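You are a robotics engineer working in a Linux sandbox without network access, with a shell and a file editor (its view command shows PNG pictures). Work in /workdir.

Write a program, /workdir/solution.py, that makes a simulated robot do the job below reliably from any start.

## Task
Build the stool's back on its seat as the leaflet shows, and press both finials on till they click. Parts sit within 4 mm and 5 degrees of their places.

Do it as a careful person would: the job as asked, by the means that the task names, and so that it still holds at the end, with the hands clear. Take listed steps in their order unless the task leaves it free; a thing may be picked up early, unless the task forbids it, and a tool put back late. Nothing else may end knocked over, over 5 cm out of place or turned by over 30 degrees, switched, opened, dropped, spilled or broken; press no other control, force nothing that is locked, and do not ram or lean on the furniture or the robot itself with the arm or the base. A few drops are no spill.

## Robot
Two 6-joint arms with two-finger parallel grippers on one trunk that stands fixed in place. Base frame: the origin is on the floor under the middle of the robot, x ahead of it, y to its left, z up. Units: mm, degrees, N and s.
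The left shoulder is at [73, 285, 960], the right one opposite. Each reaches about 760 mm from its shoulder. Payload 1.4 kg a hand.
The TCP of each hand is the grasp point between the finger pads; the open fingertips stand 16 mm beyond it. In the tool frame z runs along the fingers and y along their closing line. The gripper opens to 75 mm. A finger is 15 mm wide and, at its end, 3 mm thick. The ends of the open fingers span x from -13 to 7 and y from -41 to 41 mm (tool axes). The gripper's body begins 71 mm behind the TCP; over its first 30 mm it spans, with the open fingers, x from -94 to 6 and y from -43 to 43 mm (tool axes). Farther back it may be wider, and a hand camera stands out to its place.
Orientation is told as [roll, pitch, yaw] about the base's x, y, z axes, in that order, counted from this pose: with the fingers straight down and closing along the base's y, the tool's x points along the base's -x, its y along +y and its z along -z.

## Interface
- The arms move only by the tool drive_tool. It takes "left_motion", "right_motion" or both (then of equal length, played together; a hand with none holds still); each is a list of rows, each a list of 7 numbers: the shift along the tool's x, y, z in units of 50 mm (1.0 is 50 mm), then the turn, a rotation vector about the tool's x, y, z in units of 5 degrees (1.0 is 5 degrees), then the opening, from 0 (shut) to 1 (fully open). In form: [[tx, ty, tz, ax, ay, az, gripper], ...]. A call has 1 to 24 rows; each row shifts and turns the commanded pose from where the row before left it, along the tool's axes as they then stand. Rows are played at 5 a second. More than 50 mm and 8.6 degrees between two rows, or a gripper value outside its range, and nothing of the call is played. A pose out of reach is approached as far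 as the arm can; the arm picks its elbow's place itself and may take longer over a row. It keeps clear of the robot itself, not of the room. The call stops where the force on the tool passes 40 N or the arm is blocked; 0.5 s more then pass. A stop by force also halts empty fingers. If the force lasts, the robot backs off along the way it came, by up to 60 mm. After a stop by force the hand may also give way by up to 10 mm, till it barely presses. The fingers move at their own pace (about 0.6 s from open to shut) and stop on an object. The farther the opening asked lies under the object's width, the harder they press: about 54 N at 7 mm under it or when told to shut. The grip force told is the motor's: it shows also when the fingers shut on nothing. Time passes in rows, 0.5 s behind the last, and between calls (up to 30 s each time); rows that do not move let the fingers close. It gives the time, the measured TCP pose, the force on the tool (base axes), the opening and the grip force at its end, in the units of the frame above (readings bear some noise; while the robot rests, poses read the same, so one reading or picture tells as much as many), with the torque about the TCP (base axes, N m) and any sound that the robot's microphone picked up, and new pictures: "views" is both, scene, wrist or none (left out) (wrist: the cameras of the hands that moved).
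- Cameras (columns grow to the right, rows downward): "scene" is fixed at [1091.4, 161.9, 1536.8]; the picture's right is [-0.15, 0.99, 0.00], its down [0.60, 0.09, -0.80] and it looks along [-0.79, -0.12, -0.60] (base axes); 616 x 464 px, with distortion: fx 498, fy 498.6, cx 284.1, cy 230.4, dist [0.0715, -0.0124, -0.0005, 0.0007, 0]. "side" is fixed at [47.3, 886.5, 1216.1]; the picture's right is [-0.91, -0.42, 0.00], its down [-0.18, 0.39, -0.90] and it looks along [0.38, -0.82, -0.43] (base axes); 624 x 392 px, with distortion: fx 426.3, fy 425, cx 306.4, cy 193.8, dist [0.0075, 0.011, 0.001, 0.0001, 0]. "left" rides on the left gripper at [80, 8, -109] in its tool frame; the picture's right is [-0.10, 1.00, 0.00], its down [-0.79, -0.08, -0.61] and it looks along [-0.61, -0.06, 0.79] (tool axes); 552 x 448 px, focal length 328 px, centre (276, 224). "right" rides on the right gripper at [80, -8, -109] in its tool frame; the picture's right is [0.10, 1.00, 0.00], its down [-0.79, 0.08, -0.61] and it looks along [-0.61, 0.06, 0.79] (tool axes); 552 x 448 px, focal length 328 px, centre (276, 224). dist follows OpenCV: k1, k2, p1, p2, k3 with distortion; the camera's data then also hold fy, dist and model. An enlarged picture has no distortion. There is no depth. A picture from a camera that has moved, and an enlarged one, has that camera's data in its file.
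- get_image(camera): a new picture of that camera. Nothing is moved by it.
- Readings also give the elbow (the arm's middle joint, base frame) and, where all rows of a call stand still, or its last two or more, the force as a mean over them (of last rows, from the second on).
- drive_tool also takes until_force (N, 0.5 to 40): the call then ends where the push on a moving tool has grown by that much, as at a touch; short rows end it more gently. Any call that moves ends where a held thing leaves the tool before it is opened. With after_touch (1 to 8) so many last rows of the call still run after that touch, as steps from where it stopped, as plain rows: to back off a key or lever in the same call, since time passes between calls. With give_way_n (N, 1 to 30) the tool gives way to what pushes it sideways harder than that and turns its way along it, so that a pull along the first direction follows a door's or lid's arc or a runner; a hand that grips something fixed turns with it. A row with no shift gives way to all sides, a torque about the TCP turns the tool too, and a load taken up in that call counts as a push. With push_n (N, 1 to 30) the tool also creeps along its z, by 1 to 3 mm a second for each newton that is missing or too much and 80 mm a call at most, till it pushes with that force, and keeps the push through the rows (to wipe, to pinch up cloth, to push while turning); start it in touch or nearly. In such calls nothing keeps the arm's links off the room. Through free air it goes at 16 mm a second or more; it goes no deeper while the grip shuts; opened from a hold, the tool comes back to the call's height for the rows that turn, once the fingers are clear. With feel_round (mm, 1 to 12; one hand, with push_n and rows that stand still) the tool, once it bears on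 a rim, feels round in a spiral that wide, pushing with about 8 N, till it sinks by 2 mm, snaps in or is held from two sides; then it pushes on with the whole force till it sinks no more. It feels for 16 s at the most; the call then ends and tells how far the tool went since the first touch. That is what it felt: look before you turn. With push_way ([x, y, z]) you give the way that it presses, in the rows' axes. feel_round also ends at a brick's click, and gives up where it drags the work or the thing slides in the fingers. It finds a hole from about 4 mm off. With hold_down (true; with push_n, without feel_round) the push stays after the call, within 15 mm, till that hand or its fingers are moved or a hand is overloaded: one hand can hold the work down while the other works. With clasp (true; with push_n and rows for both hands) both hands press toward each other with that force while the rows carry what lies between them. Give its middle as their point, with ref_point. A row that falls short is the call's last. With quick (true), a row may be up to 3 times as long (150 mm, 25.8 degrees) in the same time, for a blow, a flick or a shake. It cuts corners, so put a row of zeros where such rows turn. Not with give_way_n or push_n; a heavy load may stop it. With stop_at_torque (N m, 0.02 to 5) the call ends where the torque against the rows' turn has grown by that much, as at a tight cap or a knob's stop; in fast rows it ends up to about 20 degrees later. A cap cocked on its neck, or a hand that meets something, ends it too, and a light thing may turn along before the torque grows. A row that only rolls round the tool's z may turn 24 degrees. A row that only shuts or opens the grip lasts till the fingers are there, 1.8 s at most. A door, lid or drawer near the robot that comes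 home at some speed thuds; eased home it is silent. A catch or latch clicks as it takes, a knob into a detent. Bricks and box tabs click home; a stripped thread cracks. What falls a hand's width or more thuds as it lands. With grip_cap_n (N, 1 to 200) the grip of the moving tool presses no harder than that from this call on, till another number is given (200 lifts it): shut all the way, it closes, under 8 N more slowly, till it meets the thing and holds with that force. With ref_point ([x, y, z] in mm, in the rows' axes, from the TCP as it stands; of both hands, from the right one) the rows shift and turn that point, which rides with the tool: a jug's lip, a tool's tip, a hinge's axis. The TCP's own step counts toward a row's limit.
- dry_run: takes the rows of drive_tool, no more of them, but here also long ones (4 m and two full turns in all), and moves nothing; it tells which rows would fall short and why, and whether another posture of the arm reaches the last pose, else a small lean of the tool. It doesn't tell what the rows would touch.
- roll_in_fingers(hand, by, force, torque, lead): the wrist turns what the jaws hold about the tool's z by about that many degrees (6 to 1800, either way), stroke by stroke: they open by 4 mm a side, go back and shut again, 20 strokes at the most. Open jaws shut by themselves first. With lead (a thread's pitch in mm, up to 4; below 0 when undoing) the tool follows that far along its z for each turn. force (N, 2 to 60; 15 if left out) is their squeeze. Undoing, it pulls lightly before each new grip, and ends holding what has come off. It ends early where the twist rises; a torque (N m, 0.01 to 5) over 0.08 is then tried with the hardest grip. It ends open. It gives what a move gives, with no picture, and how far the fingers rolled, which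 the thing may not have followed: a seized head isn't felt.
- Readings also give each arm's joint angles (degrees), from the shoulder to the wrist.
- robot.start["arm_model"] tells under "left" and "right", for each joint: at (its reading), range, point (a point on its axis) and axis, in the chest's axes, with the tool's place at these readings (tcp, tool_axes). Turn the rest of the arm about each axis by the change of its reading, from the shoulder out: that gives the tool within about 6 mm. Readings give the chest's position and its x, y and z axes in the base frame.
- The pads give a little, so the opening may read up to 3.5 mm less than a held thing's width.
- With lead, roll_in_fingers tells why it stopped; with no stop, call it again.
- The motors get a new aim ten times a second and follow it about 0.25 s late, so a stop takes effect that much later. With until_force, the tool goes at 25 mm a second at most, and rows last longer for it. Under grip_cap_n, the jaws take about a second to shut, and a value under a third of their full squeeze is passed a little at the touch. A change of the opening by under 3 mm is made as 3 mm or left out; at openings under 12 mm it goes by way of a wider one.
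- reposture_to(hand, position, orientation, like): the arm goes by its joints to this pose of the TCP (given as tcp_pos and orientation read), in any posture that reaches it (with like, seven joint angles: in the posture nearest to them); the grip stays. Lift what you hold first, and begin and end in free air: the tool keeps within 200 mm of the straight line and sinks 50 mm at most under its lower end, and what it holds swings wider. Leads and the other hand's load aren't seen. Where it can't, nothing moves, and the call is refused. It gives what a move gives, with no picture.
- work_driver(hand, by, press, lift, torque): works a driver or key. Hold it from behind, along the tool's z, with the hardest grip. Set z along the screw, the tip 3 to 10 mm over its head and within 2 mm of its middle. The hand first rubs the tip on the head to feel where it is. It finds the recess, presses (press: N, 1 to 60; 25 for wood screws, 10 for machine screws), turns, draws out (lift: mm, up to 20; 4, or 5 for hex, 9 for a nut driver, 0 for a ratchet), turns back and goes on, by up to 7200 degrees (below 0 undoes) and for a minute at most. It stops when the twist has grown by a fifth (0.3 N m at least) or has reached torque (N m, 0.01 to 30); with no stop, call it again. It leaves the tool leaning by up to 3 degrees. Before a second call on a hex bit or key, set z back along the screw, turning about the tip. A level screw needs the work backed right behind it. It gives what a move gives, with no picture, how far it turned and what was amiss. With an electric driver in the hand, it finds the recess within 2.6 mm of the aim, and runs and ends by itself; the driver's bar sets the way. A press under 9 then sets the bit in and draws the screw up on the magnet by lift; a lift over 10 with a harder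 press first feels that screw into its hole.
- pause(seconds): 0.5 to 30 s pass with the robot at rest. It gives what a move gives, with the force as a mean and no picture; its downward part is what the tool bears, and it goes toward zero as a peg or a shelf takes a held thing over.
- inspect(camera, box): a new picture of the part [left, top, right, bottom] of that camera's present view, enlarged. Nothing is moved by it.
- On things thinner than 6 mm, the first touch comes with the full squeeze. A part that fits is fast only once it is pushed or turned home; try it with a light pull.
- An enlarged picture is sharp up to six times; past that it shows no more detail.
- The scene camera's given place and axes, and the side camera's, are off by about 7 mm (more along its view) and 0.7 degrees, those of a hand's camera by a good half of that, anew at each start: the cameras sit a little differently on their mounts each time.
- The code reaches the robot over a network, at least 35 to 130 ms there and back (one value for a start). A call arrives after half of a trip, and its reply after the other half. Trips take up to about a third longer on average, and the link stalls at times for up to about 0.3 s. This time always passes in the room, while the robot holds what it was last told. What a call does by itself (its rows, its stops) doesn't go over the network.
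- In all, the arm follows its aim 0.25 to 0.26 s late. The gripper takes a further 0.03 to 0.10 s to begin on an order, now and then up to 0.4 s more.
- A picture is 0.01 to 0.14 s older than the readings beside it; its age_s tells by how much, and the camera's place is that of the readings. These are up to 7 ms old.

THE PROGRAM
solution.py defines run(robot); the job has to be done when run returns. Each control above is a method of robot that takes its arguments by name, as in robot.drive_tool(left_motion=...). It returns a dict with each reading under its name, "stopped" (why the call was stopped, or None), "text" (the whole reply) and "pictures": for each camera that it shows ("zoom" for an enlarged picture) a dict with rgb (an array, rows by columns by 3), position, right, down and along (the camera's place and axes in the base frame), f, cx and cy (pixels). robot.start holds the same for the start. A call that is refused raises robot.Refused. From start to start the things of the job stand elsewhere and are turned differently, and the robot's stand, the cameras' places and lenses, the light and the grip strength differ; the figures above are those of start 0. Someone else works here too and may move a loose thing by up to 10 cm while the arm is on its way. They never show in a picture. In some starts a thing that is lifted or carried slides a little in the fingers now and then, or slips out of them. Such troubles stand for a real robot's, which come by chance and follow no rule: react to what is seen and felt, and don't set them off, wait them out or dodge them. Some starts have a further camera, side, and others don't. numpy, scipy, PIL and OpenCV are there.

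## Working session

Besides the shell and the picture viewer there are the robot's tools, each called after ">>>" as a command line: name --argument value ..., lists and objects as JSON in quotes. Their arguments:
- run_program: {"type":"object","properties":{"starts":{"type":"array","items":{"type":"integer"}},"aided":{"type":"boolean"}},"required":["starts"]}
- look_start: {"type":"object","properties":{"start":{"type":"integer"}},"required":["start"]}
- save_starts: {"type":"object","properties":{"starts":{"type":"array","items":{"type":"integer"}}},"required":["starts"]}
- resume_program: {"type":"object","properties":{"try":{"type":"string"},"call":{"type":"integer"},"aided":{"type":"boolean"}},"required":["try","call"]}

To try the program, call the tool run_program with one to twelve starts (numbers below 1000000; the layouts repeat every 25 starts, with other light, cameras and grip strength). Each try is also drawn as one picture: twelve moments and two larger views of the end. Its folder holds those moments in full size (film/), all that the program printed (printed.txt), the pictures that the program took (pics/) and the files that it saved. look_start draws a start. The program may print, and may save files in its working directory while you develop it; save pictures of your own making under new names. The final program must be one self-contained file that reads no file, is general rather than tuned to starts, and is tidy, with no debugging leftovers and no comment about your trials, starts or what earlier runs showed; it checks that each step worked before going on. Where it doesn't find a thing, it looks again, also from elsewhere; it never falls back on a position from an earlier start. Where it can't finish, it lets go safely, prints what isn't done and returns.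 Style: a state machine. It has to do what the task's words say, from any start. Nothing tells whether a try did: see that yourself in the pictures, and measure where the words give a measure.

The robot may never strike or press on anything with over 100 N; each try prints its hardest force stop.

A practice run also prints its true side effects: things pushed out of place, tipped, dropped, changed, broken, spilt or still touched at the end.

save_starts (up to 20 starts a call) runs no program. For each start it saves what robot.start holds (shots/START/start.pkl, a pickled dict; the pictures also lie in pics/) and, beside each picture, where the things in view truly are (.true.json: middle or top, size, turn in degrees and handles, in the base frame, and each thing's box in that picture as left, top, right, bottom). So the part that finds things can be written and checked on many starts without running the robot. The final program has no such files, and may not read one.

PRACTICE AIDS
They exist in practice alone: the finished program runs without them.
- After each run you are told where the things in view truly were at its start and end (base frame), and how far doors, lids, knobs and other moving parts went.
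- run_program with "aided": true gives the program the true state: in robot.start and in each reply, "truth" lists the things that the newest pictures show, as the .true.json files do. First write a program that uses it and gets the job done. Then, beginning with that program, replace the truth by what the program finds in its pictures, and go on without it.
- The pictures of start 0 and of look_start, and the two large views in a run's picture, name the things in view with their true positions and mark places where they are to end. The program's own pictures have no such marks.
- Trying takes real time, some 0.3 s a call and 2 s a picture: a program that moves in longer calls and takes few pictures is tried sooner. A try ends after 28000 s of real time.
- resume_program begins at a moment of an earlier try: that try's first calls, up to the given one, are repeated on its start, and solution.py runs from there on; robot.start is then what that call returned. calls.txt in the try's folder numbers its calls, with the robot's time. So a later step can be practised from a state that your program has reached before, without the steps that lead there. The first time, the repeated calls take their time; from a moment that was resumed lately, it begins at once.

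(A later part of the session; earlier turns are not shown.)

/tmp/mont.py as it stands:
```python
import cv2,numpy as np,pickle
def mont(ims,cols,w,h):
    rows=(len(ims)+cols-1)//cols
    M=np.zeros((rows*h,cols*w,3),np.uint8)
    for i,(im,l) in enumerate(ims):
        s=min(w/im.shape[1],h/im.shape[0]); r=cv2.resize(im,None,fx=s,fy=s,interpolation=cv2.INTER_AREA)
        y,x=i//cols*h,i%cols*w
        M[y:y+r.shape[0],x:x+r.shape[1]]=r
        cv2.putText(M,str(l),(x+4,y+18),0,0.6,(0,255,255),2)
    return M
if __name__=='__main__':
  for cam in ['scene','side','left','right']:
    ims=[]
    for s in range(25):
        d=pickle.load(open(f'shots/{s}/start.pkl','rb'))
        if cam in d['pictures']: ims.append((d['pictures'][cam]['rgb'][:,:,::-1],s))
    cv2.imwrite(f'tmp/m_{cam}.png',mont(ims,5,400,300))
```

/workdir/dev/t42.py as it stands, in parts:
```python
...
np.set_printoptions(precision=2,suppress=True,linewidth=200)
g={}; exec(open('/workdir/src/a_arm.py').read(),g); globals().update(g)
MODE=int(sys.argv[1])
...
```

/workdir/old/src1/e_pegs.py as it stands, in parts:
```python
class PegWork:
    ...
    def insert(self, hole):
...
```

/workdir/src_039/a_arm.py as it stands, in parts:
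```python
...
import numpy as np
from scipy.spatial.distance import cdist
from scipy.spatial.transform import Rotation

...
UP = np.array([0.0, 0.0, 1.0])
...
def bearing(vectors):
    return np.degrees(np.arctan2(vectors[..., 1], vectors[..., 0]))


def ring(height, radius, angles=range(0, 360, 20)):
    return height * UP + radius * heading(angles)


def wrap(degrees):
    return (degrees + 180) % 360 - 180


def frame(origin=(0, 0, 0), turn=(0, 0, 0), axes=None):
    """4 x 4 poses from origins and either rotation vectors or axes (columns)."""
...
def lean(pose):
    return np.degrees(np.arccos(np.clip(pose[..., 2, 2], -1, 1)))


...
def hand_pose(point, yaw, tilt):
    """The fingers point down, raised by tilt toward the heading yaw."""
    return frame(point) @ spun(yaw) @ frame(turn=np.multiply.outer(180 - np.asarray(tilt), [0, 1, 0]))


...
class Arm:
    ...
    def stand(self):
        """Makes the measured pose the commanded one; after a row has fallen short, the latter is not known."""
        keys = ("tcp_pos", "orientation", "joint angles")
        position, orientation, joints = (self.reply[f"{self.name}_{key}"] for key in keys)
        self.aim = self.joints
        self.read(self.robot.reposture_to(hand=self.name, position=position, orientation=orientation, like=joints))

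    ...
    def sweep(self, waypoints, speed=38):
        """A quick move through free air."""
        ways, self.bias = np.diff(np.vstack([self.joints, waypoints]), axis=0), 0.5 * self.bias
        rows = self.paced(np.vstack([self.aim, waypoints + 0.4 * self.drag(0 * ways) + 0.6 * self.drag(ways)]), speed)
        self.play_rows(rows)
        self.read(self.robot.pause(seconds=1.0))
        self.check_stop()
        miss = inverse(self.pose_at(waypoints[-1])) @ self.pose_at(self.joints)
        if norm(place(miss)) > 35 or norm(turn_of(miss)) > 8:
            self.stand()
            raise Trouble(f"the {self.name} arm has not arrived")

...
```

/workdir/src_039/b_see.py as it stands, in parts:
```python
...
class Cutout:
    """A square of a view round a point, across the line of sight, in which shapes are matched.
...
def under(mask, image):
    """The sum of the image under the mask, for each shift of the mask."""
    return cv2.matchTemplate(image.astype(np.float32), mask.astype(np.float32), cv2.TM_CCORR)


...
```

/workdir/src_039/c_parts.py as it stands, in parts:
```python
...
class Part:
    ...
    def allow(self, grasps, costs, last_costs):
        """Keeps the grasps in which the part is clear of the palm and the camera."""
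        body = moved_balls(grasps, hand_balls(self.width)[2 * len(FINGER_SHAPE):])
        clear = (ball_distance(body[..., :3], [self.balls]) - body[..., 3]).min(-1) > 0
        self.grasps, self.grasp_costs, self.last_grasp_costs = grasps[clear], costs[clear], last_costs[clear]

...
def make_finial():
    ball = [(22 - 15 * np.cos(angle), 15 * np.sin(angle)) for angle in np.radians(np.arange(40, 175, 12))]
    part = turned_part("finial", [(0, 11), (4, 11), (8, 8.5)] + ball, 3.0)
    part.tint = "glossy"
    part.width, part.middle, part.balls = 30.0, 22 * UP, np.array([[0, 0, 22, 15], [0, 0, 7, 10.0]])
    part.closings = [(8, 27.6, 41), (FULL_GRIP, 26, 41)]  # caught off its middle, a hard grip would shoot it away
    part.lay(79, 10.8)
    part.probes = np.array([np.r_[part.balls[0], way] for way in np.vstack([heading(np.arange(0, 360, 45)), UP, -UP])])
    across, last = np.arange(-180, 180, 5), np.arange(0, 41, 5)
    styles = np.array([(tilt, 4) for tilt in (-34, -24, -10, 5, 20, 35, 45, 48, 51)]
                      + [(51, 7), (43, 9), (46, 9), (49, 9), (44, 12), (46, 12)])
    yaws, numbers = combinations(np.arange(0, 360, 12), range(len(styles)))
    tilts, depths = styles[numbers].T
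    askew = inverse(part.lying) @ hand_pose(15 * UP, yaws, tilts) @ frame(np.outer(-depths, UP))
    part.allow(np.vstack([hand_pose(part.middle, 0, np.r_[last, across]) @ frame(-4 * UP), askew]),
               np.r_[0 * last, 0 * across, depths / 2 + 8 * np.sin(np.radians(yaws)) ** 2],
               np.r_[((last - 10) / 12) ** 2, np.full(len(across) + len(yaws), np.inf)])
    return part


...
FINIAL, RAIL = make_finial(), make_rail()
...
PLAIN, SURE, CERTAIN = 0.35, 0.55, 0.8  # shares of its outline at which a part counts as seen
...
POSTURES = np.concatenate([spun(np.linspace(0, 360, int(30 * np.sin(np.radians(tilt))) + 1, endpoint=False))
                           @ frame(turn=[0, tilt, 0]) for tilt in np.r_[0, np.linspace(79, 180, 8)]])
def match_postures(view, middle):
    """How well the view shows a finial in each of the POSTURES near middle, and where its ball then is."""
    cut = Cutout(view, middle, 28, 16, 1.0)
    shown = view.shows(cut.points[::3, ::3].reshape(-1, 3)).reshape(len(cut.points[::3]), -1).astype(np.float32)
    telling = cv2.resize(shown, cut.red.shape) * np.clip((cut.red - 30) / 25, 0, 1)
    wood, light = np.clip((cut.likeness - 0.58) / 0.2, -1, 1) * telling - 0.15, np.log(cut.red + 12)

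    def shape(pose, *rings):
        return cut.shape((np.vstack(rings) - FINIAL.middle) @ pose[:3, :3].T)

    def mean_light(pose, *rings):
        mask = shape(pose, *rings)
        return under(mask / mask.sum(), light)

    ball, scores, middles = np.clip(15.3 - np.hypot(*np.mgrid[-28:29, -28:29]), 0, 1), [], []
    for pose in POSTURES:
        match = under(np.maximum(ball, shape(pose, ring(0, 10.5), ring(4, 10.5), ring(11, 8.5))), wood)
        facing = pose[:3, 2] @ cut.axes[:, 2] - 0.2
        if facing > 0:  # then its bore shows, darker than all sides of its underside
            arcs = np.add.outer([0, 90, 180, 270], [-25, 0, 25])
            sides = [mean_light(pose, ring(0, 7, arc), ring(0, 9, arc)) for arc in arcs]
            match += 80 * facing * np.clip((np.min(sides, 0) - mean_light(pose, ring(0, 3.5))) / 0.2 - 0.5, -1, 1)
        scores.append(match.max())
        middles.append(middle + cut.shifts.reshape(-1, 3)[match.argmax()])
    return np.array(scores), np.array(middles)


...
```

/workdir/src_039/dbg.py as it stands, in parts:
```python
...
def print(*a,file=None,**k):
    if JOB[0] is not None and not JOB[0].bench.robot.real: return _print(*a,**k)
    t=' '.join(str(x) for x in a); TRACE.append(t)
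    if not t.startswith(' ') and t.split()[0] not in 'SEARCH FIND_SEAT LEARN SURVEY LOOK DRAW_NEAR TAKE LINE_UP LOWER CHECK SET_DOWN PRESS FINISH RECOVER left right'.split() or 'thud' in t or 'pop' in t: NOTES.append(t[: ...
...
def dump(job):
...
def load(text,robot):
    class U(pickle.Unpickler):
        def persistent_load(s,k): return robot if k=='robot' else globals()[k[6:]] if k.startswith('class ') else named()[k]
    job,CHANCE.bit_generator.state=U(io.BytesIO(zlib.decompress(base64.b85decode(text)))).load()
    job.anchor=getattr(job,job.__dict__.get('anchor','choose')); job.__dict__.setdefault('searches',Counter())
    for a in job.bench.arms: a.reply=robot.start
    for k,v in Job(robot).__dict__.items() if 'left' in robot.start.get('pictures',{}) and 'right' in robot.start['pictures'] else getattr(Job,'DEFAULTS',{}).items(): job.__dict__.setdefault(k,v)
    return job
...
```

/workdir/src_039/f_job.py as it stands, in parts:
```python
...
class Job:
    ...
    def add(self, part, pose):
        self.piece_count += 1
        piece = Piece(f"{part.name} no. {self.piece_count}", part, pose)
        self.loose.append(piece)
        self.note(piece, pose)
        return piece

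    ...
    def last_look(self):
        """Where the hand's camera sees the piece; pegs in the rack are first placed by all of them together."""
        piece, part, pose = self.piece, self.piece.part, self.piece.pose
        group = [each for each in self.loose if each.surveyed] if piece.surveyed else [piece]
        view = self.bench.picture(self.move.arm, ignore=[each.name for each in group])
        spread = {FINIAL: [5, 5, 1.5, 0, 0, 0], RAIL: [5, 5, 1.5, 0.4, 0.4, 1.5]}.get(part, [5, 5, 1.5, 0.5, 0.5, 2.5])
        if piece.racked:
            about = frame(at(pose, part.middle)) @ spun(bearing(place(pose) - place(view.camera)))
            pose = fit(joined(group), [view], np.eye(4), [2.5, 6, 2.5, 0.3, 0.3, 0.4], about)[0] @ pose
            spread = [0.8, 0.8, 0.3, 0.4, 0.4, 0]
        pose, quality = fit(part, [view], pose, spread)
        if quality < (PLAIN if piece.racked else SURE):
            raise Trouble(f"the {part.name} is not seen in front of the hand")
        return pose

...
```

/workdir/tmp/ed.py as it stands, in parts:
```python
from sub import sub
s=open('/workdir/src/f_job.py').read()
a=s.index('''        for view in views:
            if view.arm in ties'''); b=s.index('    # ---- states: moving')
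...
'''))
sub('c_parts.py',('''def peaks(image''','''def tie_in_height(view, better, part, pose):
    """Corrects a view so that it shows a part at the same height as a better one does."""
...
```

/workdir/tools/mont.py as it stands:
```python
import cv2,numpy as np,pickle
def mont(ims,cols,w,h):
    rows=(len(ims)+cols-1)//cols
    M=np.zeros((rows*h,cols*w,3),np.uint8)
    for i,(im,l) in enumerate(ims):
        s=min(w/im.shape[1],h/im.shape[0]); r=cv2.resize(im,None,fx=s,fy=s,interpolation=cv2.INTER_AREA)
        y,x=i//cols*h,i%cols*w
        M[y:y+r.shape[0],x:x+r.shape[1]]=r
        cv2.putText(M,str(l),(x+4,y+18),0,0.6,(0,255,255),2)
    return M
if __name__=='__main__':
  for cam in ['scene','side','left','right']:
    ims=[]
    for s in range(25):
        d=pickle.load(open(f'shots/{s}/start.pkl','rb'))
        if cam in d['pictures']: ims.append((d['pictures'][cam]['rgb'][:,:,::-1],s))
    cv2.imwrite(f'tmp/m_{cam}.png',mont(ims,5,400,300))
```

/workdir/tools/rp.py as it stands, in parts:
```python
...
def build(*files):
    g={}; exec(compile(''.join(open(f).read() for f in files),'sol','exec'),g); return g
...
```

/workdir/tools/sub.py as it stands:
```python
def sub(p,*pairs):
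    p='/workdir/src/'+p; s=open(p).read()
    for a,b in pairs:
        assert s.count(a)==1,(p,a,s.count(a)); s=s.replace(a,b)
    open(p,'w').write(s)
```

```bash
cd /workdir; PYTHONPATH=tools python - <<'E'
from sub import sub
sub('c_parts.py',
('''    part.allow(np.vstack([hand_pose(part.middle, 0, np.r_[last, across]) @ frame(-4 * UP), askew]),
               np.r_[0 * last, 0 * across, depths / 2 + 8 * np.sin(np.radians(yaws)) ** 2],
''','''    endwise = np.sin(np.radians(yaws)) ** 2  # taken by its ends, it is apt to squirm out of the fingers
    part.allow(np.vstack([hand_pose(part.middle, 0, np.r_[last, across]) @ frame(-4 * UP), askew]),
               np.r_[0 * last, 0 * across, depths / 2 + 8 * endwise + 45 * (endwise > 0.6)],
'''))
sub('a_arm.py',
('''        """A quick move through free air."""
''','''        """A quick move through free air."""
        if abs(self.bias).max() > 2.5:  # more than friction explains: the commanded pose has drifted from the aim
            self.stand()
            self.bias = np.zeros(6)
'''))
sub('f_job.py',
('''        if quality < (PLAIN if piece.racked else SURE):
''','''        if quality < (PLAIN if piece.racked or part is RAIL else SURE):
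'''))
E
(OMP_NUM_THREADS=1 timeout 500 python tools/kin.py 0 1 2 3 4 5 6 7 8 9 10 11 12 fin > tmp/kin_a.txt 2>&1 &) ; 
cat > tmp/c1.py <<'E'
import sys,pickle; sys.path.insert(0,'tools')
from rp import *
import glob
g=build(*sorted(glob.glob('/workdir/src/[a-y]_*.py'))); globals().update({k:v for k,v in g.items() if k!='run'})
D=pickle.load(open('tmp/cuts0.pkl','rb'))+pickle.load(open('tmp/cuts1.pkl','rb'))
print(len(D)); r=D[0]; print(r[:4], len(r[4]), {k:getattr(v,'shape',v) for k,v in r[4][0].items()})
E
python tmp/c1.py; grep -n "def layer" -A32 src/b_see.py
```

```text
237
('036_start300', 369, 79.0, array([-128.41972849, -365.74458122,  -13.0022021 ])) 2 {'middle': (3,), 'half': 28, 'step': 1.0, 'axes': (3, 3), 'distance': (), 'points': (89, 89, 3), 'shifts': (33, 33, 3), 'red': (89, 89), 'likeness': (89, 89), 'shown': (30, 30), 'rgb': (89, 89, 3)}
71:    def layer(self, tint):
72-        """The picture's colours, and as a fourth channel how well they fit wood or paint of this tint."""
73-        rgb = cv2.GaussianBlur(self.rgb.astype(np.float32), (0, 0), 0.7) / self.arm.white.astype(np.float32)
74-        hues, strength = hue_and_strength(rgb)
75-        hues = np.where(self.rgb[..., 0] > 248, np.minimum(hues, 72), hues)
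76-        if tint == "glossy":  # the camera washes out what is bright
77-            strength *= np.interp(rgb[..., 0], [130, 200], [1, 2.5])
78-        likeness = np.interp(hues, HUES[tint], [0, 1, 1, 0]) * np.interp(strength, [0.17, 0.28], [0, 1])
79-        likeness *= np.interp(rgb[..., 0] - rgb[..., 2], [8, 18], [0, 1])
80-        if tint == "glossy":
81-            likeness = np.maximum(likeness, np.interp(rgb[..., 1], [185, 205], [0, 1]))
82-        return np.dstack([rgb, likeness]).astype(np.float32)
83-
84-    def plan(self, image, low, high, height, step):
85-        """A level plane as the picture shows it, and the points of that plane."""
86-        x, y = np.meshgrid(np.arange(low[0], high[0], step), np.arange(low[1], high[1], step), indexing="ij")
87-        points = np.stack([x, y, np.full(x.shape, height)], -1)
88-        return self.sample(image, self.pixels(points)), points
89-
90-    def dark_discs(self, low, high, step=0.5):
91-        """Points of the seat's plane at which a round hole shows."""
92-        red = self.rgb[..., 0].astype(np.float32)
93-        red = cv2.GaussianBlur(red, (0, 0), 0.5 * max(1, self.focal / FOCAL))
94-        plan, points = self.plan(red + 1, low, high, HOLE_SHADOWS[0, 2], step)
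95-        found = []
96-        for radius in np.unique(HOLE_RADII):
97-            half = int((radius + 3.5) / step)
98-            distance = np.hypot(*np.mgrid[-half:half + 1, -half:half + 1]) * step
99-            disc = np.clip((distance - radius) / 1.5 + 0.5, 0, 1).astype(np.float32)
100-            match = cv2.matchTemplate(plan, disc, cv2.TM_CCOEFF_NORMED)
101-            for i, j in np.argwhere((match > 0.8) & (match == cv2.dilate(match, np.ones((9, 9)))))[:200]:
102-                patch, peak = plan[i:i + 2 * half + 1, j:j + 2 * half + 1], match[i - 1:i + 2, j - 1:j + 2]
103-                rim = patch[disc == 1]
```

```bash
cd /workdir; cat > tmp/c2.py <<'E'
import sys,pickle; sys.path.insert(0,'tools')
from rp import *
import glob
g=build(*sorted(glob.glob('/workdir/src/[a-y]_*.py'))); globals().update({k:v for k,v in g.items() if k!='run'})
D=pickle.load(open('tmp/cuts0.pkl','rb'))+pickle.load(open('tmp/cuts1.pkl','rb'))
def mp(d,fill):
    cut=Cutout.__new__(Cutout); cut.__dict__.update(d); shown=d['shown'].astype(np.float32)
    like=cut.likeness
    if fill:
        closed=cv2.morphologyEx(like,cv2.MORPH_CLOSE,cv2.getStructuringElement(cv2.MORPH_ELLIPSE,(fill[0],fill[0])))
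        like=np.where(cut.red>fill[1]*np.median(cut.red),closed,like)
    telling = cv2.resize(shown, cut.red.shape) * np.clip((cut.red - 30) / 25, 0, 1)
    wood, light = np.clip((like - 0.58) / 0.2, -1, 1) * telling - 0.15, np.log(cut.red + 12)
    def shape(pose, *rings): return cut.shape((np.vstack(rings) - FINIAL.middle) @ pose[:3, :3].T)
    def mean_light(pose, *rings):
        mask = shape(pose, *rings); return under(mask / mask.sum(), light)
    ball, scores = np.clip(15.3 - np.hypot(*np.mgrid[-28:29, -28:29]), 0, 1), []
    for pose in POSTURES:
        match = under(np.maximum(ball, shape(pose, ring(0, 10.5), ring(4, 10.5), ring(11, 8.5))), wood)
        facing = pose[:3, 2] @ cut.axes[:, 2] - 0.2
        if facing > 0:
            arcs = np.add.outer([0, 90, 180, 270], [-25, 0, 25])
            sides = [mean_light(pose, ring(0, 7, arc), ring(0, 9, arc)) for arc in arcs]
            match += 80 * facing * np.clip((np.min(sides, 0) - mean_light(pose, ring(0, 3.5))) / 0.2 - 0.5, -1, 1)
        scores.append(match.max())
    return np.array(scores)
tilts=lean(POSTURES); out=[]
for run,call,pl,mid,cuts in D:
    row=[]
    for fill in (None,(27,1.3),(27,0.9),(21,1.1)):
        s=sum(mp(c,fill) for c in cuts)-25*(tilts>80); b=s.argmax()
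        row.append((round(tilts[b]),round(float(bearing(POSTURES[b][:3,2]))),round(float(s[0]-s[1:].max()))))
    out.append(row)
    if any(abs(r[0]-row[0][0])>20 or (r[0]>0 and abs(wrap(r[1]-row[0][1]))>30) for r in row) or (pl<35 and row[0][2]<15): print(run,call,round(pl),row,flush=True)
pickle.dump(out,open('tmp/c2.pkl','wb'))
A=np.array(out); st=np.array([d[2]<35 for d in D])
print('standing prior margins pct',[np.percentile(A[st,k,2],[5,25,50]).round() for k in range(4)])
print('lying prior margins pct',[np.percentile(A[~st,k,2],[50,75,95]).round() for k in range(4)])
E
time OMP_NUM_THREADS=1 python tmp/c2.py; cat tmp/kin_a.txt
```

```text
Still running in the background as job /tmp/bash_jobs.1000/309933cd9d3e (pid 16311).
```

```bash
cd /workdir; cat /tmp/bash_jobs.1000/309933cd9d3e/stdout; cat tmp/kin_a.txt; top -bn1 | head -12
```

```text
0 (0, 0) placed 11 rF27* lF4 rF24* rF4 t 193 cpu 19 
1 (1, 0) placed 11 rF40* rF6 rF27* lF6 t 194 cpu 16 
2 (0, 1) placed 11 lF33* lF4 rF26* rF6 t 202 cpu 20 
3 (1, 1) placed 11 rF26* rF6 rF25* lF6 t 190 cpu 16 
4 (0, 0) placed 11 lF30* lF5 rF27* rF8 t 199 cpu 18 
5 (1, 0) placed 11 lF56* rF26* lF4 rF56* rF24* rF4 t 314 cpu 46 
6 (0, 1) placed 11 rF41* lF23* lF4 rF98* lF24* rF6 t 287 cpu 36 
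7 (1, 1) placed 11 rF30* lF4 rF27* rF6 t 196 cpu 17 
8 (0, 0) placed 11 rF26* rF6 rF27* lF8 t 191 cpu 14 
9 (1, 0) placed 11 rF26* lF4 rF44* lF24* lF6 t 241 cpu 23 
10 (0, 1) placed 11 rF27* lF5 rF26* rF6 t 199 cpu 18 
11 (1, 1) placed 11 lF56* lF24* lF5 rF55* lF27* rF8 t 292 cpu 32 
12 (0, 0) placed 11 rF24* rF5 rF28* lF6 t 203 cpu 16 
top - 04:12:38 up 19:52,  0 users,  load average: 1.00, 1.14, 1.00
Tasks: 82 total, 2 running, 80 sleep, 0 d-sleep, 0 stopped, 0 zombie
%Cpu(s): 50.0 us,  0.0 sy,  0.0 ni, 50.0 id,  0.0 wa,  0.0 hi,  0.0 si,  0.0 st 
MiB Mem :   3984.7 total,   3414.7 free,    526.2 used,    297.7 buff/cache     
MiB Swap:      0.0 total,      0.0 free,      0.0 used.   3458.5 avail Mem 

  PID USER      PR  NI    VIRT    RES    SHR S  %CPU  %MEM     TIME+ COMMAND
16314 agent     20   0  533632 232172  49208 R  98.9   5.7   9:39.58 python3.13
  435 root      20   0   39300  22804   5100 S   4.9   0.6  11:38.25 python3.13
    1 root      10 -10   66800  14188   9184 S   0.0   0.3   4:19.10 process_a+
    2 root      20   0       0      0      0 S   0.0   0.0   0:00.05 kthreadd
    3 root      20   0       0      0      0 S   0.0   0.0   0:00.00 pool_work+
```

```bash
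cd /workdir; OMP_NUM_THREADS=1 timeout 200 python tools/kin.py 6 20 fin v; cat /tmp/bash_jobs.1000/309933cd9d3e/stdout
```

```text
right finial no. 10 [ 112. -479.  -13.] cost 41 tilt 0 head 25 (array([-55.,  35.,  15.]), 79)
left finial no. 10 [-55.  35.  15.] cost 23 tilt 44 head -40 (array([-92., 100.,  22.]), 0)
left finial no. 10 [-92. 100.  22.] cost 4 tilt 15 head -29 left finial
right finial no. 11 [ -61. -379.  -13.] cost 98 tilt 20 head 4 (array([-55.,  35.,  15.]), 79)
left finial no. 11 [-55.  35.  15.] cost 24 tilt 44 head -40 (array([-92., 100.,  22.]), 0)
right finial no. 11 [-92. 100.  22.] cost 6 tilt 20 head 59 right finial
6 (0, 1) placed 11 rF41* lF23* lF4 rF98* lF24* rF6 t 287 cpu 36 
DRAW
right finial no. 10 [ 284. -353.  -13.] cost 102 tilt 53 head -36 (array([-55.,  35.,  15.]), 79)
left finial no. 10 [-55.  35.  15.] cost 23 tilt 49 head -20 (array([-92., 100.,  22.]), 0)
left finial no. 10 [-92. 100.  22.] cost 5 tilt 20 head -14 left finial
right finial no. 11 [ -87. -438.  -13.] cost 28 tilt 44 head 43 (array([ -92., -100.,   22.]), 0)
right finial no. 11 [ -92. -100.   22.] cost 8 tilt 30 head 45 right finial
20 (0, 0) placed 11 rF102* lF23* lF5 rF28* rF8 t 244 cpu 36 
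```

```bash
cat /tmp/bash_jobs.1000/309933cd9d3e/stdout; cat /tmp/bash_jobs.1000/309933cd9d3e/stderr | tail -3; top -bn1 | sed -n 7,9p
```

```text
  PID USER      PR  NI    VIRT    RES    SHR S  %CPU  %MEM     TIME+ COMMAND
16314 agent     20   0  533632 232172  49208 R  98.9   5.7  14:27.09 python3.13
    1 root      10 -10   66768  14160   9184 S   0.0   0.3   4:19.44 process_a+
```

```bash
cd /workdir; sed -e "s/^tilts=lean(POSTURES); out=\[\]/tilts=lean(POSTURES); out=[]; D=[d for d in D if d[0] in ('039_start506','039_start503')]; print([(d[0][-3:],d[1]) for d in D])/" -e "s/^    if any(abs.*: print/    if 1: print/" -e "s/c2.pkl/c3.pkl/" tmp/c2.py > tmp/c3.py; time OMP_NUM_THREADS=1 timeout 120 python tmp/c3.py; cat /tmp/bash_jobs.1000/309933cd9d3e/stdout
```

```text
[('503', 347), ('503', 370), ('503', 409), ('503', 419), ('503', 425), ('503', 437), ('503', 460), ('503', 484), ('506', 332), ('506', 342), ('506', 348), ('506', 363), ('506', 378), ('506', 393), ('506', 418), ('506', 446), ('506', 469), ('506', 495), ('506', 505), ('506', 511), ('506', 533), ('506', 602), ('506', 614), ('506', 655), ('506', 678)]
039_start503 347 79 [(79, 72, -413), (79, 72, -435), (79, 72, -427), (79, 72, -440)]
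039_start503 370 0 [(0, 0, 136), (0, 0, 153), (0, 0, 143), (0, 0, 161)]
039_start503 409 0 [(0, 0, 52), (0, 0, 52), (0, 0, 41), (0, 0, 39)]
039_start503 419 79 [(0, 0, 71), (0, 0, 71), (0, 0, 71), (0, 0, 71)]
039_start503 425 79 [(79, -36, -71), (79, -36, -70), (79, -48, -113), (79, -48, -87)]
039_start503 437 79 [(79, 156, -122), (79, 156, -122), (79, 156, -189), (79, 156, -152)]
real	2m0.012s
user	1m58.351s
sys	0m0.389s
```

```bash
cd /workdir; kill -- -$(cat /tmp/bash_jobs.1000/309933cd9d3e/pid); sed -e "s/if d\[0\] in ('039_start506','039_start503')\]; print(.*/if d[0]=='039_start506' and d[1] in (418,469,495)]/" -e "s/^pickle.dump.*//" -e "s/^print('stand.*//" -e "s/^print('lying.*//" tmp/c3.py > tmp/c4.py; time OMP_NUM_THREADS=1 timeout 100 python -m cProfile -s tottime tmp/c4.py | head -22
```

```text
039_start506 418 0 [(79, 120, -65), (0, 0, 67), (0, 0, 46), (0, 0, 27)]
039_start506 469 0 [(79, 120, -39), (0, 0, 59), (0, 0, 31), (0, 0, 58)]
039_start506 495 0 [(79, 120, -22), (79, -108, -263), (79, -108, -270), (79, -108, -211)]
         1744452 function calls (1729753 primitive calls) in 58.980 seconds

   Ordered by: internal time

   ncalls  tottime  percall  cumtime  percall filename:lineno(function)
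    15624   54.020    0.003   54.020    0.003 {matchTemplate}
    50086    0.527    0.000    1.180    0.000 sol:38(heading)
       24    0.486    0.020   57.966    2.415 c4.py:6(mp)
    15624    0.485    0.000    0.907    0.000 sol:714(shape)
    50086    0.468    0.000    0.541    0.000 shape_base.py:380(stack)
    32760    0.368    0.000    1.362    0.000 sol:47(ring)
    15624    0.289    0.000    1.376    0.000 c4.py:14(shape)
    18149    0.192    0.000    0.192    0.000 {method 'reduce' of 'numpy.ufunc' objects}
    15624    0.131    0.000    0.131    0.000 {convexHull}
    46947    0.123    0.000    0.123    0.000 {method 'astype' of 'numpy.ndarray' objects}
    31264    0.122    0.000    0.239    0.000 shape_base.py:220(vstack)
        2    0.112    0.056    0.112    0.056 {built-in method _pickle.load}
       45    0.102    0.002    0.102    0.002 {built-in method builtins.compile}
    15624    0.099    0.000    0.099    0.000 {fillConvexPoly}
real	0m59.155s
user	0m58.960s
sys	0m0.165s
```

```bash
cd /workdir; PYTHONPATH=tools python - <<'E'
from sub import sub
sub('b_see.py',
('''    return cv2.matchTemplate(image.astype(np.float32), mask.astype(np.float32), cv2.TM_CCORR)
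''','''    return fftconvolve(image, mask[::-1, ::-1], "valid")
'''))
sub('a_arm.py',('''from scipy.spatial.distance import cdist
''','''from scipy.signal import fftconvolve
from scipy.spatial.distance import cdist
'''))
E
grep -n "under(" src/*.py | cut -c1-160
(OMP_NUM_THREADS=1 timeout 900 python tmp/c2.py > tmp/c2.txt 2>&1 &)
cat > tmp/c5.py <<'E'
import pickle,numpy as np,cv2
D=pickle.load(open('tmp/cuts0.pkl','rb'))+pickle.load(open('tmp/cuts1.pkl','rb'))
rows=[]
for d in D:
    if d[0]=='039_start506' and d[1] in (418,469,495):
        r=[]
        for c in d[4]:
            like=c['likeness']; closed=cv2.morphologyEx(like,cv2.MORPH_CLOSE,cv2.getStructuringElement(cv2.MORPH_ELLIPSE,(27,27)))
            f=np.where(c['red']>1.3*np.median(c['red']),closed,like)
            r+=[np.clip(c['rgb']*1.6,0,255),np.dstack([like*255]*3),np.dstack([f*255]*3)]
        rows.append(np.hstack(r))
cv2.imwrite('tmp/a.png',cv2.resize(np.vstack(rows).astype(np.uint8)[...,::-1],None,fx=2.4,fy=2.4))
E
rm -f tmp/a.png; python tmp/c5.py; time OMP_NUM_THREADS=1 python tmp/c4.py
```

```text
src/b_see.py:138:def under(mask, image):
src/b_see.py:227:    match = under(disc / disc.sum(), dark) - under(near_side / near_side.sum(), shown - dark) / 2
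src/c_parts.py:396:        return under(mask / mask.sum(), light)
src/c_parts.py:400:        match = under(np.maximum(ball, shape(pose, ring(0, 10.5), ring(4, 10.5), ring(11, 8.5))), wood)
039_start506 418 0 [(79, 120, -65), (0, 0, 67), (0, 0, 46), (0, 0, 27)]
039_start506 469 0 [(79, 120, -39), (0, 0, 59), (0, 0, 31), (0, 0, 58)]
039_start506 495 0 [(79, 120, -22), (79, -108, -263), (79, -108, -270), (79, -108, -211)]
real	0m10.798s
user	0m10.404s
sys	0m0.352s
```

View /workdir/tmp/a.png

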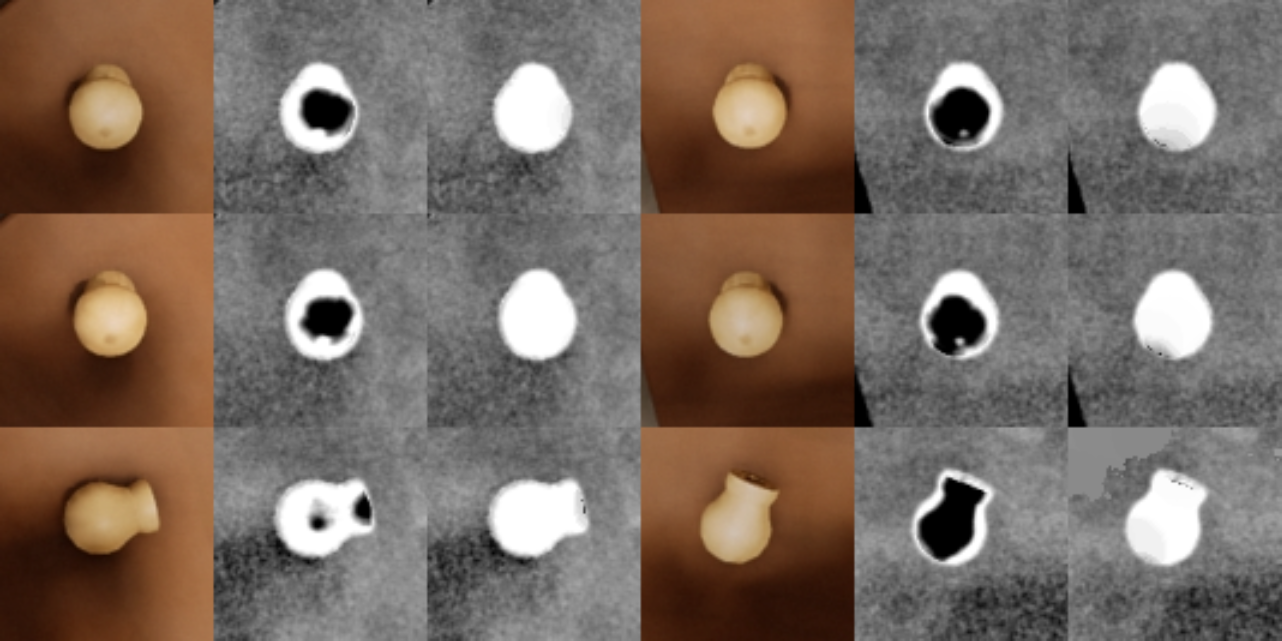

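```bash
cd /workdir; PYTHONPATH=tools python - <<'E'
from sub import sub
sub('c_parts.py',
('''    wood, light = np.clip((cut.likeness - 0.58) / 0.2, -1, 1) * telling - 0.15, np.log(cut.red + 12)
''','''    filled = cv2.morphologyEx(cut.likeness, cv2.MORPH_CLOSE, cv2.getStructuringElement(cv2.MORPH_ELLIPSE, (27, 27)))
    likeness = np.where(cut.red > 1.3 * np.median(cut.red), filled, cut.likeness)  # a sheen hides the wood's colour
    wood, light = np.clip((likeness - 0.58) / 0.2, -1, 1) * telling - 0.15, np.log(cut.red + 12)
'''))
E
cat src/b_see.py | sed -n 1,114p; sed -n 143,275p src/b_see.py
```

```text
# ---------------------------------------------------------------------------------------- pictures

HOLE_ANGLES = (np.arange(8) - 3.5) * 19.571
HOLES = 132.0 * heading(HOLE_ANGLES)
HOLE_RADII = np.array([9.0] + [6.3] * 6 + [9.0])
BORES, CHAMFER = np.array([8.3] + [6.3] * 6 + [8.3]), 0.9
HOLE_SHADOWS = HOLES - 0.6 * UP   # the dark disc of a hole lies a little under its rim
FOCAL, PICTURE = 328.5, np.array([552, 448])
HUES = {"pale": (32, 62, 80, 88), "glossy": (32, 62, 95, 110),  # hues at which a tint's likeness rises and fades
        "brown": (22, 31, 52, 64), "red": (-20, -10, 25, 32)}


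def eye_pose(eye, target, roll, above):
    """A hand camera's pose that shows the target in the part of the picture that the fingers leave free."""
    along = unit(target - eye)
    right = unit(np.cross(UP, along))
    axes = np.stack([right, np.cross(along, right), along], -1)
    return frame(eye, axes=axes) @ spun(roll) @ frame(turn=np.multiply.outer(above, [-1, 0, 0]))


def rays(camera, points):
    """Where points lie in a camera's view, as tangents."""
    local = (points - place(camera)[..., None, :]) @ camera[..., :3, :3]
    return local[..., :2] / np.maximum(local[..., 2:], 1.0)


def hue_and_strength(rgb):
    logs = np.log(rgb + 4)
    a, b = logs[..., 0] - logs[..., 1], logs[..., 1] - logs[..., 2]
    return np.degrees(np.arctan2(b, a)), np.hypot(a, b)


class View:
    """A picture of a hand camera, with the readings at which it was taken."""

    def __init__(self, arm, picture, space, ignore=()):
        self.arm, self.play, self.space, self.ignore = arm, arm.play, space, ignore
        self.screens = [each.screen() for each in space.arms]
        self.joints = arm.joints_at(picture_pose(picture) @ inverse(arm.mount))
        if np.isnan(self.joints).any():
            self.joints = arm.joints
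        self.rgb = np.asarray(picture["rgb"])
        self.focal, self.centre = picture["f"], np.array([picture["cx"], picture["cy"]]) - 0.5
        self.jitter, self.correction = np.zeros(len(ERROR_SPREAD)), np.eye(4)

    @property
    def camera(self):
        tool = self.arm.pose_at(self.joints, self.play, self.arm.error + self.jitter)
        return self.correction @ tool @ self.arm.lens()

    def pixels(self, points):
        return rays(self.camera, points) * self.focal + self.centre

    def frames(self, points):
        pixels = self.pixels(points)
        return ((pixels > 2) & (pixels < np.subtract(self.rgb.shape[1::-1], 3))).all(-1)

    def shows(self, points):
        return self.frames(points) & self.space.in_sight(place(self.camera), points, self.screens, self.ignore)

    def sample(self, image, pixels):
        count = pixels.size // 2
        grid = np.zeros((count // 512 + 1, 512, 2), np.float32)
        grid.reshape(-1, 2)[:count] = pixels.reshape(-1, 2)
        values = cv2.remap(image, grid, None, cv2.INTER_LINEAR, borderMode=cv2.BORDER_CONSTANT)
        return values.reshape((-1,) + image.shape[2:])[:count].reshape(pixels.shape[:-1] + image.shape[2:])

    @lru_cache(maxsize=4)
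    def layer(self, tint):
        """The picture's colours, and as a fourth channel how well they fit wood or paint of this tint."""
        rgb = cv2.GaussianBlur(self.rgb.astype(np.float32), (0, 0), 0.7) / self.arm.white.astype(np.float32)
        hues, strength = hue_and_strength(rgb)
        hues = np.where(self.rgb[..., 0] > 248, np.minimum(hues, 72), hues)
        if tint == "glossy":  # the camera washes out what is bright
            strength *= np.interp(rgb[..., 0], [130, 200], [1, 2.5])
        likeness = np.interp(hues, HUES[tint], [0, 1, 1, 0]) * np.interp(strength, [0.17, 0.28], [0, 1])
        likeness *= np.interp(rgb[..., 0] - rgb[..., 2], [8, 18], [0, 1])
        if tint == "glossy":
            likeness = np.maximum(likeness, np.interp(rgb[..., 1], [185, 205], [0, 1]))
        return np.dstack([rgb, likeness]).astype(np.float32)

    def plan(self, image, low, high, height, step):
        """A level plane as the picture shows it, and the points of that plane."""
        x, y = np.meshgrid(np.arange(low[0], high[0], step), np.arange(low[1], high[1], step), indexing="ij")
        points = np.stack([x, y, np.full(x.shape, height)], -1)
        return self.sample(image, self.pixels(points)), points

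    def dark_discs(self, low, high, step=0.5):
        """Points of the seat's plane at which a round hole shows."""
        red = self.rgb[..., 0].astype(np.float32)
        red = cv2.GaussianBlur(red, (0, 0), 0.5 * max(1, self.focal / FOCAL))
        plan, points = self.plan(red + 1, low, high, HOLE_SHADOWS[0, 2], step)
        found = []
        for radius in np.unique(HOLE_RADII):
            half = int((radius + 3.5) / step)
            distance = np.hypot(*np.mgrid[-half:half + 1, -half:half + 1]) * step
            disc = np.clip((distance - radius) / 1.5 + 0.5, 0, 1).astype(np.float32)
            match = cv2.matchTemplate(plan, disc, cv2.TM_CCOEFF_NORMED)
            for i, j in np.argwhere((match > 0.8) & (match == cv2.dilate(match, np.ones((9, 9)))))[:200]:
                patch, peak = plan[i:i + 2 * half + 1, j:j + 2 * half + 1], match[i - 1:i + 2, j - 1:j + 2]
                rim = patch[disc == 1]
                if peak.size < 9 or patch.min() < 0.5 or patch[disc == 0].mean() > 0.62 * rim.mean() or rim.mean() < 25:
                    continue
                slope = np.array([peak[2, 1] - peak[0, 1], peak[1, 2] - peak[1, 0], 0]) / 2
                bend = 2 * peak[1, 1] - np.array([peak[2, 1] + peak[0, 1], peak[1, 2] + peak[1, 0], 0]) + 1e-6
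                found.append((peak[1, 1], points[i + half, j + half] + step * slope / bend))
        discs = []
        for _, point in sorted(found, key=lambda pair: -pair[0]):
            discs += [point] if all(norm(point - other) > 10 for other in discs) else []
        return np.array(discs).reshape(-1, 3)


# ------------------------------------------------------------------------------------- calibration

class Sighting:
    """The holes that one view showed; it outlives the picture."""

    def __init__(self, view):
        self.joints, self.play = view.joints, view.play
        self.holes, self.seen = np.arange(8), np.zeros((8, 2))
        self.noise = 0.25 / view.focal + 0.12 / norm(HOLES - place(view.camera))

    def linear(self, arm):
        """The holes' predicted rays, their slopes by the arm's errors, and their own scatter."""
        errors = arm.error + np.vstack([np.zeros(len(arm.error)), 0.01 * np.eye(len(arm.error))])
        cameras = arm.pose_at(self.joints, self.play, errors) @ arm.lens(errors)
        predicted = rays(cameras, HOLE_SHADOWS[self.holes]).reshape(len(errors), -1)
        slopes = (predicted[1:] - predicted[0]).T / 0.01
        scatter = slopes * VIEW_SPREAD ** 2 @ slopes.T + np.diag(np.repeat(self.noise[self.holes], 2) ** 2)
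        return predicted[0], slopes, scatter


def match_holes(predicted, covariance, seen):
    """Pairs holes with seen discs so that as many as possible agree with one another."""
    best = 0, {}
    for seed in [(hole, disc) for hole in range(len(predicted) // 2) for disc in range(len(seen))]:
        mean, spread, pairs, worth = predicted, covariance, {}, 0
        while len(pairs) < len(predicted) // 2:
            blocks = np.array([spread[k:k + 2, k:k + 2] for k in range(0, len(mean), 2)]) + 1e-12 * np.eye(2)
            misses = seen - mean.reshape(-1, 1, 2)
            costs = np.einsum("hdi,hij,hdj->hd", misses, np.linalg.inv(blocks), misses)
            costs[list(pairs)], costs[:, list(pairs.values())] = np.inf, np.inf
            doubt = costs + np.linalg.slogdet(blocks)[1][:, None]
            hole, disc = np.unravel_index(np.where(costs < 16, doubt, np.inf).argmin(), costs.shape) if pairs else seed
            if not costs[hole, disc] < 16:
                break
            gain = spread[:, 2 * hole:2 * hole + 2] @ np.linalg.inv(blocks[hole])
            mean, spread = mean + gain @ misses[hole, disc], spread - gain @ spread[2 * hole:2 * hole + 2]
            pairs[hole], worth = disc, worth + 17 - costs[hole, disc]
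        best = max(best, (worth, pairs), key=lambda pair: pair[0])
    return best[1]


def calibrate(arm, rounds=2):
    """Fits the arm's errors to all of its sightings."""
    for _ in range(rounds):
        knowledge, pull = np.diag(arm.spread ** -2.0), (arm.expected - arm.error) / arm.spread ** 2
        for sighting in arm.sightings:
            predicted, slopes, scatter = sighting.linear(arm)
            weighted = np.linalg.solve(scatter, slopes).T
            knowledge, pull = knowledge + weighted @ slopes, pull + weighted @ (sighting.seen.ravel() - predicted)
        arm.doubt = np.linalg.inv(knowledge)
        arm.error = arm.error + arm.doubt @ pull


def register(view, holes=range(8), least=2):
    """Ties a view to the open holes that it shows, and returns their numbers."""
    arm, sighting = view.arm, Sighting(view)
    reach = 25 if len(arm.sightings) > 2 else 90
    seen = rays(view.camera, view.dark_discs(HOLES.min(0) - reach, HOLES.max(0) + reach))
    sighting.holes = np.array(holes, int)
    if min(len(seen), len(sighting.holes)) < least:
        return []
    predicted, slopes, scatter = sighting.linear(arm)
    rough = 3 if arm.sightings else 30
    pairs = match_holes(predicted, 2 * slopes @ arm.doubt @ slopes.T + rough * scatter, seen)
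    if len(pairs) < least:
        return []
    sighting.holes, sighting.seen = sighting.holes[list(pairs)], seen[list(pairs.values())]
    arm.sightings.append(sighting)
    calibrate(arm, 1 if len(arm.sightings) > 5 else 3)
    predicted, slopes, scatter = sighting.linear(arm)
    view.jitter = VIEW_SPREAD ** 2 * (slopes.T @ np.linalg.solve(scatter, sighting.seen.ravel() - predicted))
    return list(sighting.holes)


def tie_to_hole(view, hole):
    """Corrects a view by one hole, whose far side a peg may hide, if it shows that hole."""
    cut, bore = Cutout(view, HOLES[hole], 44, 28, 0.25), BORES[hole]
    shown = view.frames(cut.points)
    if shown.mean() < 0.33:
        return
    black, wood = np.percentile(cut.red[shown], [0.7, 30])
    dark = np.clip((0.35 * wood + 0.65 * black - cut.red) / (0.3 * (wood - black) + 1) + 0.5, 0, 1) * shown
    disc = cut.shape(ring(0, bore + CHAMFER)) * cut.shape(ring(-CHAMFER, bore))
    near_side = disc * (1 - cut.shape(ring(2, bore + CHAMFER), ring(30, bore + CHAMFER)))
    match = under(disc / disc.sum(), dark) - under(near_side / near_side.sum(), shown - dark) / 2
    match -= 0.002 * norm(cut.shifts) ** 2
    if match.max() > 0.25 and black < 0.5 * wood:
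        view.correction = frame(-cut.shifts[match > match.max() - 0.02].mean(0)) @ view.correction


def find_arc(view):
    """The shift and turn of the arc of holes in a view whose frame is still a guess, or None."""
    discs = view.dark_discs((-260, -380), (420, 380), step=1.0)
    best = 0, None
    for yaw in range(-40, 41, 4):
        pattern = apply(spun(yaw), HOLES)
        for shift in (discs[:, None] - pattern).reshape(-1, 3):
            misses = norm((pattern + shift)[:, None] - discs).min(1)
            best = max(best, (np.exp(-(misses / 20) ** 2).sum() - abs(yaw) / 60, frame(shift) @ spun(yaw)),
                       key=lambda pair: pair[0])
    return best[1] if best[0] > 5.5 else None


def find_fingertips(views):
    """The camera's shift on the tool, from views of the open fingertips in front of the seat; or None."""
    arm = views[0].arm
    warmth = np.max([view.rgb / arm.white @ [1, 0, -1] for view in views], 0).astype(np.float32)
    warmth = cv2.GaussianBlur(warmth, (0, 0), 0.6)
    tips = FINGERTIP + np.outer([-1, 1], [0, arm.width / 2 + 1.5, 0])
    sights = []
    for left, top in (rays(arm.mount, tips) * FOCAL + views[0].centre - [28, 32]).astype(int):
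        patch = cv2.resize(warmth[top:top + 64, left:left + 56], None, fx=4, fy=4, interpolation=cv2.INTER_CUBIC)
        dark = patch < (np.median(patch[:40]) + np.percentile(patch[150:], 12)) / 2
        count, labels = cv2.connectedComponents(dark.astype(np.uint8))
        finger = dark & (labels == np.bincount(labels[-1][dark[-1]], minlength=count).argmax())
        row = finger.any(1).argmax()
        if not 0 < row < 215 or not 11 < finger[row + 40].sum() / 4 < 21:
            return None
        pixel = [left + (np.nonzero(finger[row + 4:row + 16])[1].mean() + 0.5) / 4 - 0.5, top + row / 4 - 0.5]
        sights.append(arm.mount[:3, :3] @ np.r_[(pixel - views[0].centre) / FOCAL, 1])
    sights = np.array(sights)
    depths, misfit = np.linalg.lstsq(np.c_[-sights[0], sights[1]], tips[1] - tips[0], rcond=None)[:2]
    return (tips - sights * depths[:, None]).mean(0) - place(arm.mount) if misfit[0] < 6 else None


def table_white(views):
    """The colour of the grey table top beside the seat, scaled to a mean of one."""
    band = np.vstack([ring(TABLE, radius, range(-100, 101, 3)) for radius in (195, 215, 235)])
    colours = np.vstack([view.sample(view.rgb, view.pixels(band)) for view in views]).astype(float)
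    colours = colours[(colours.min(1) > 50) & (colours.max(1) < 250) & (hue_and_strength(colours)[1] < 0.38)]
    return np.median(colours / colours.mean(1, keepdims=True), 0) if len(colours) > 20 else np.ones(3)
```

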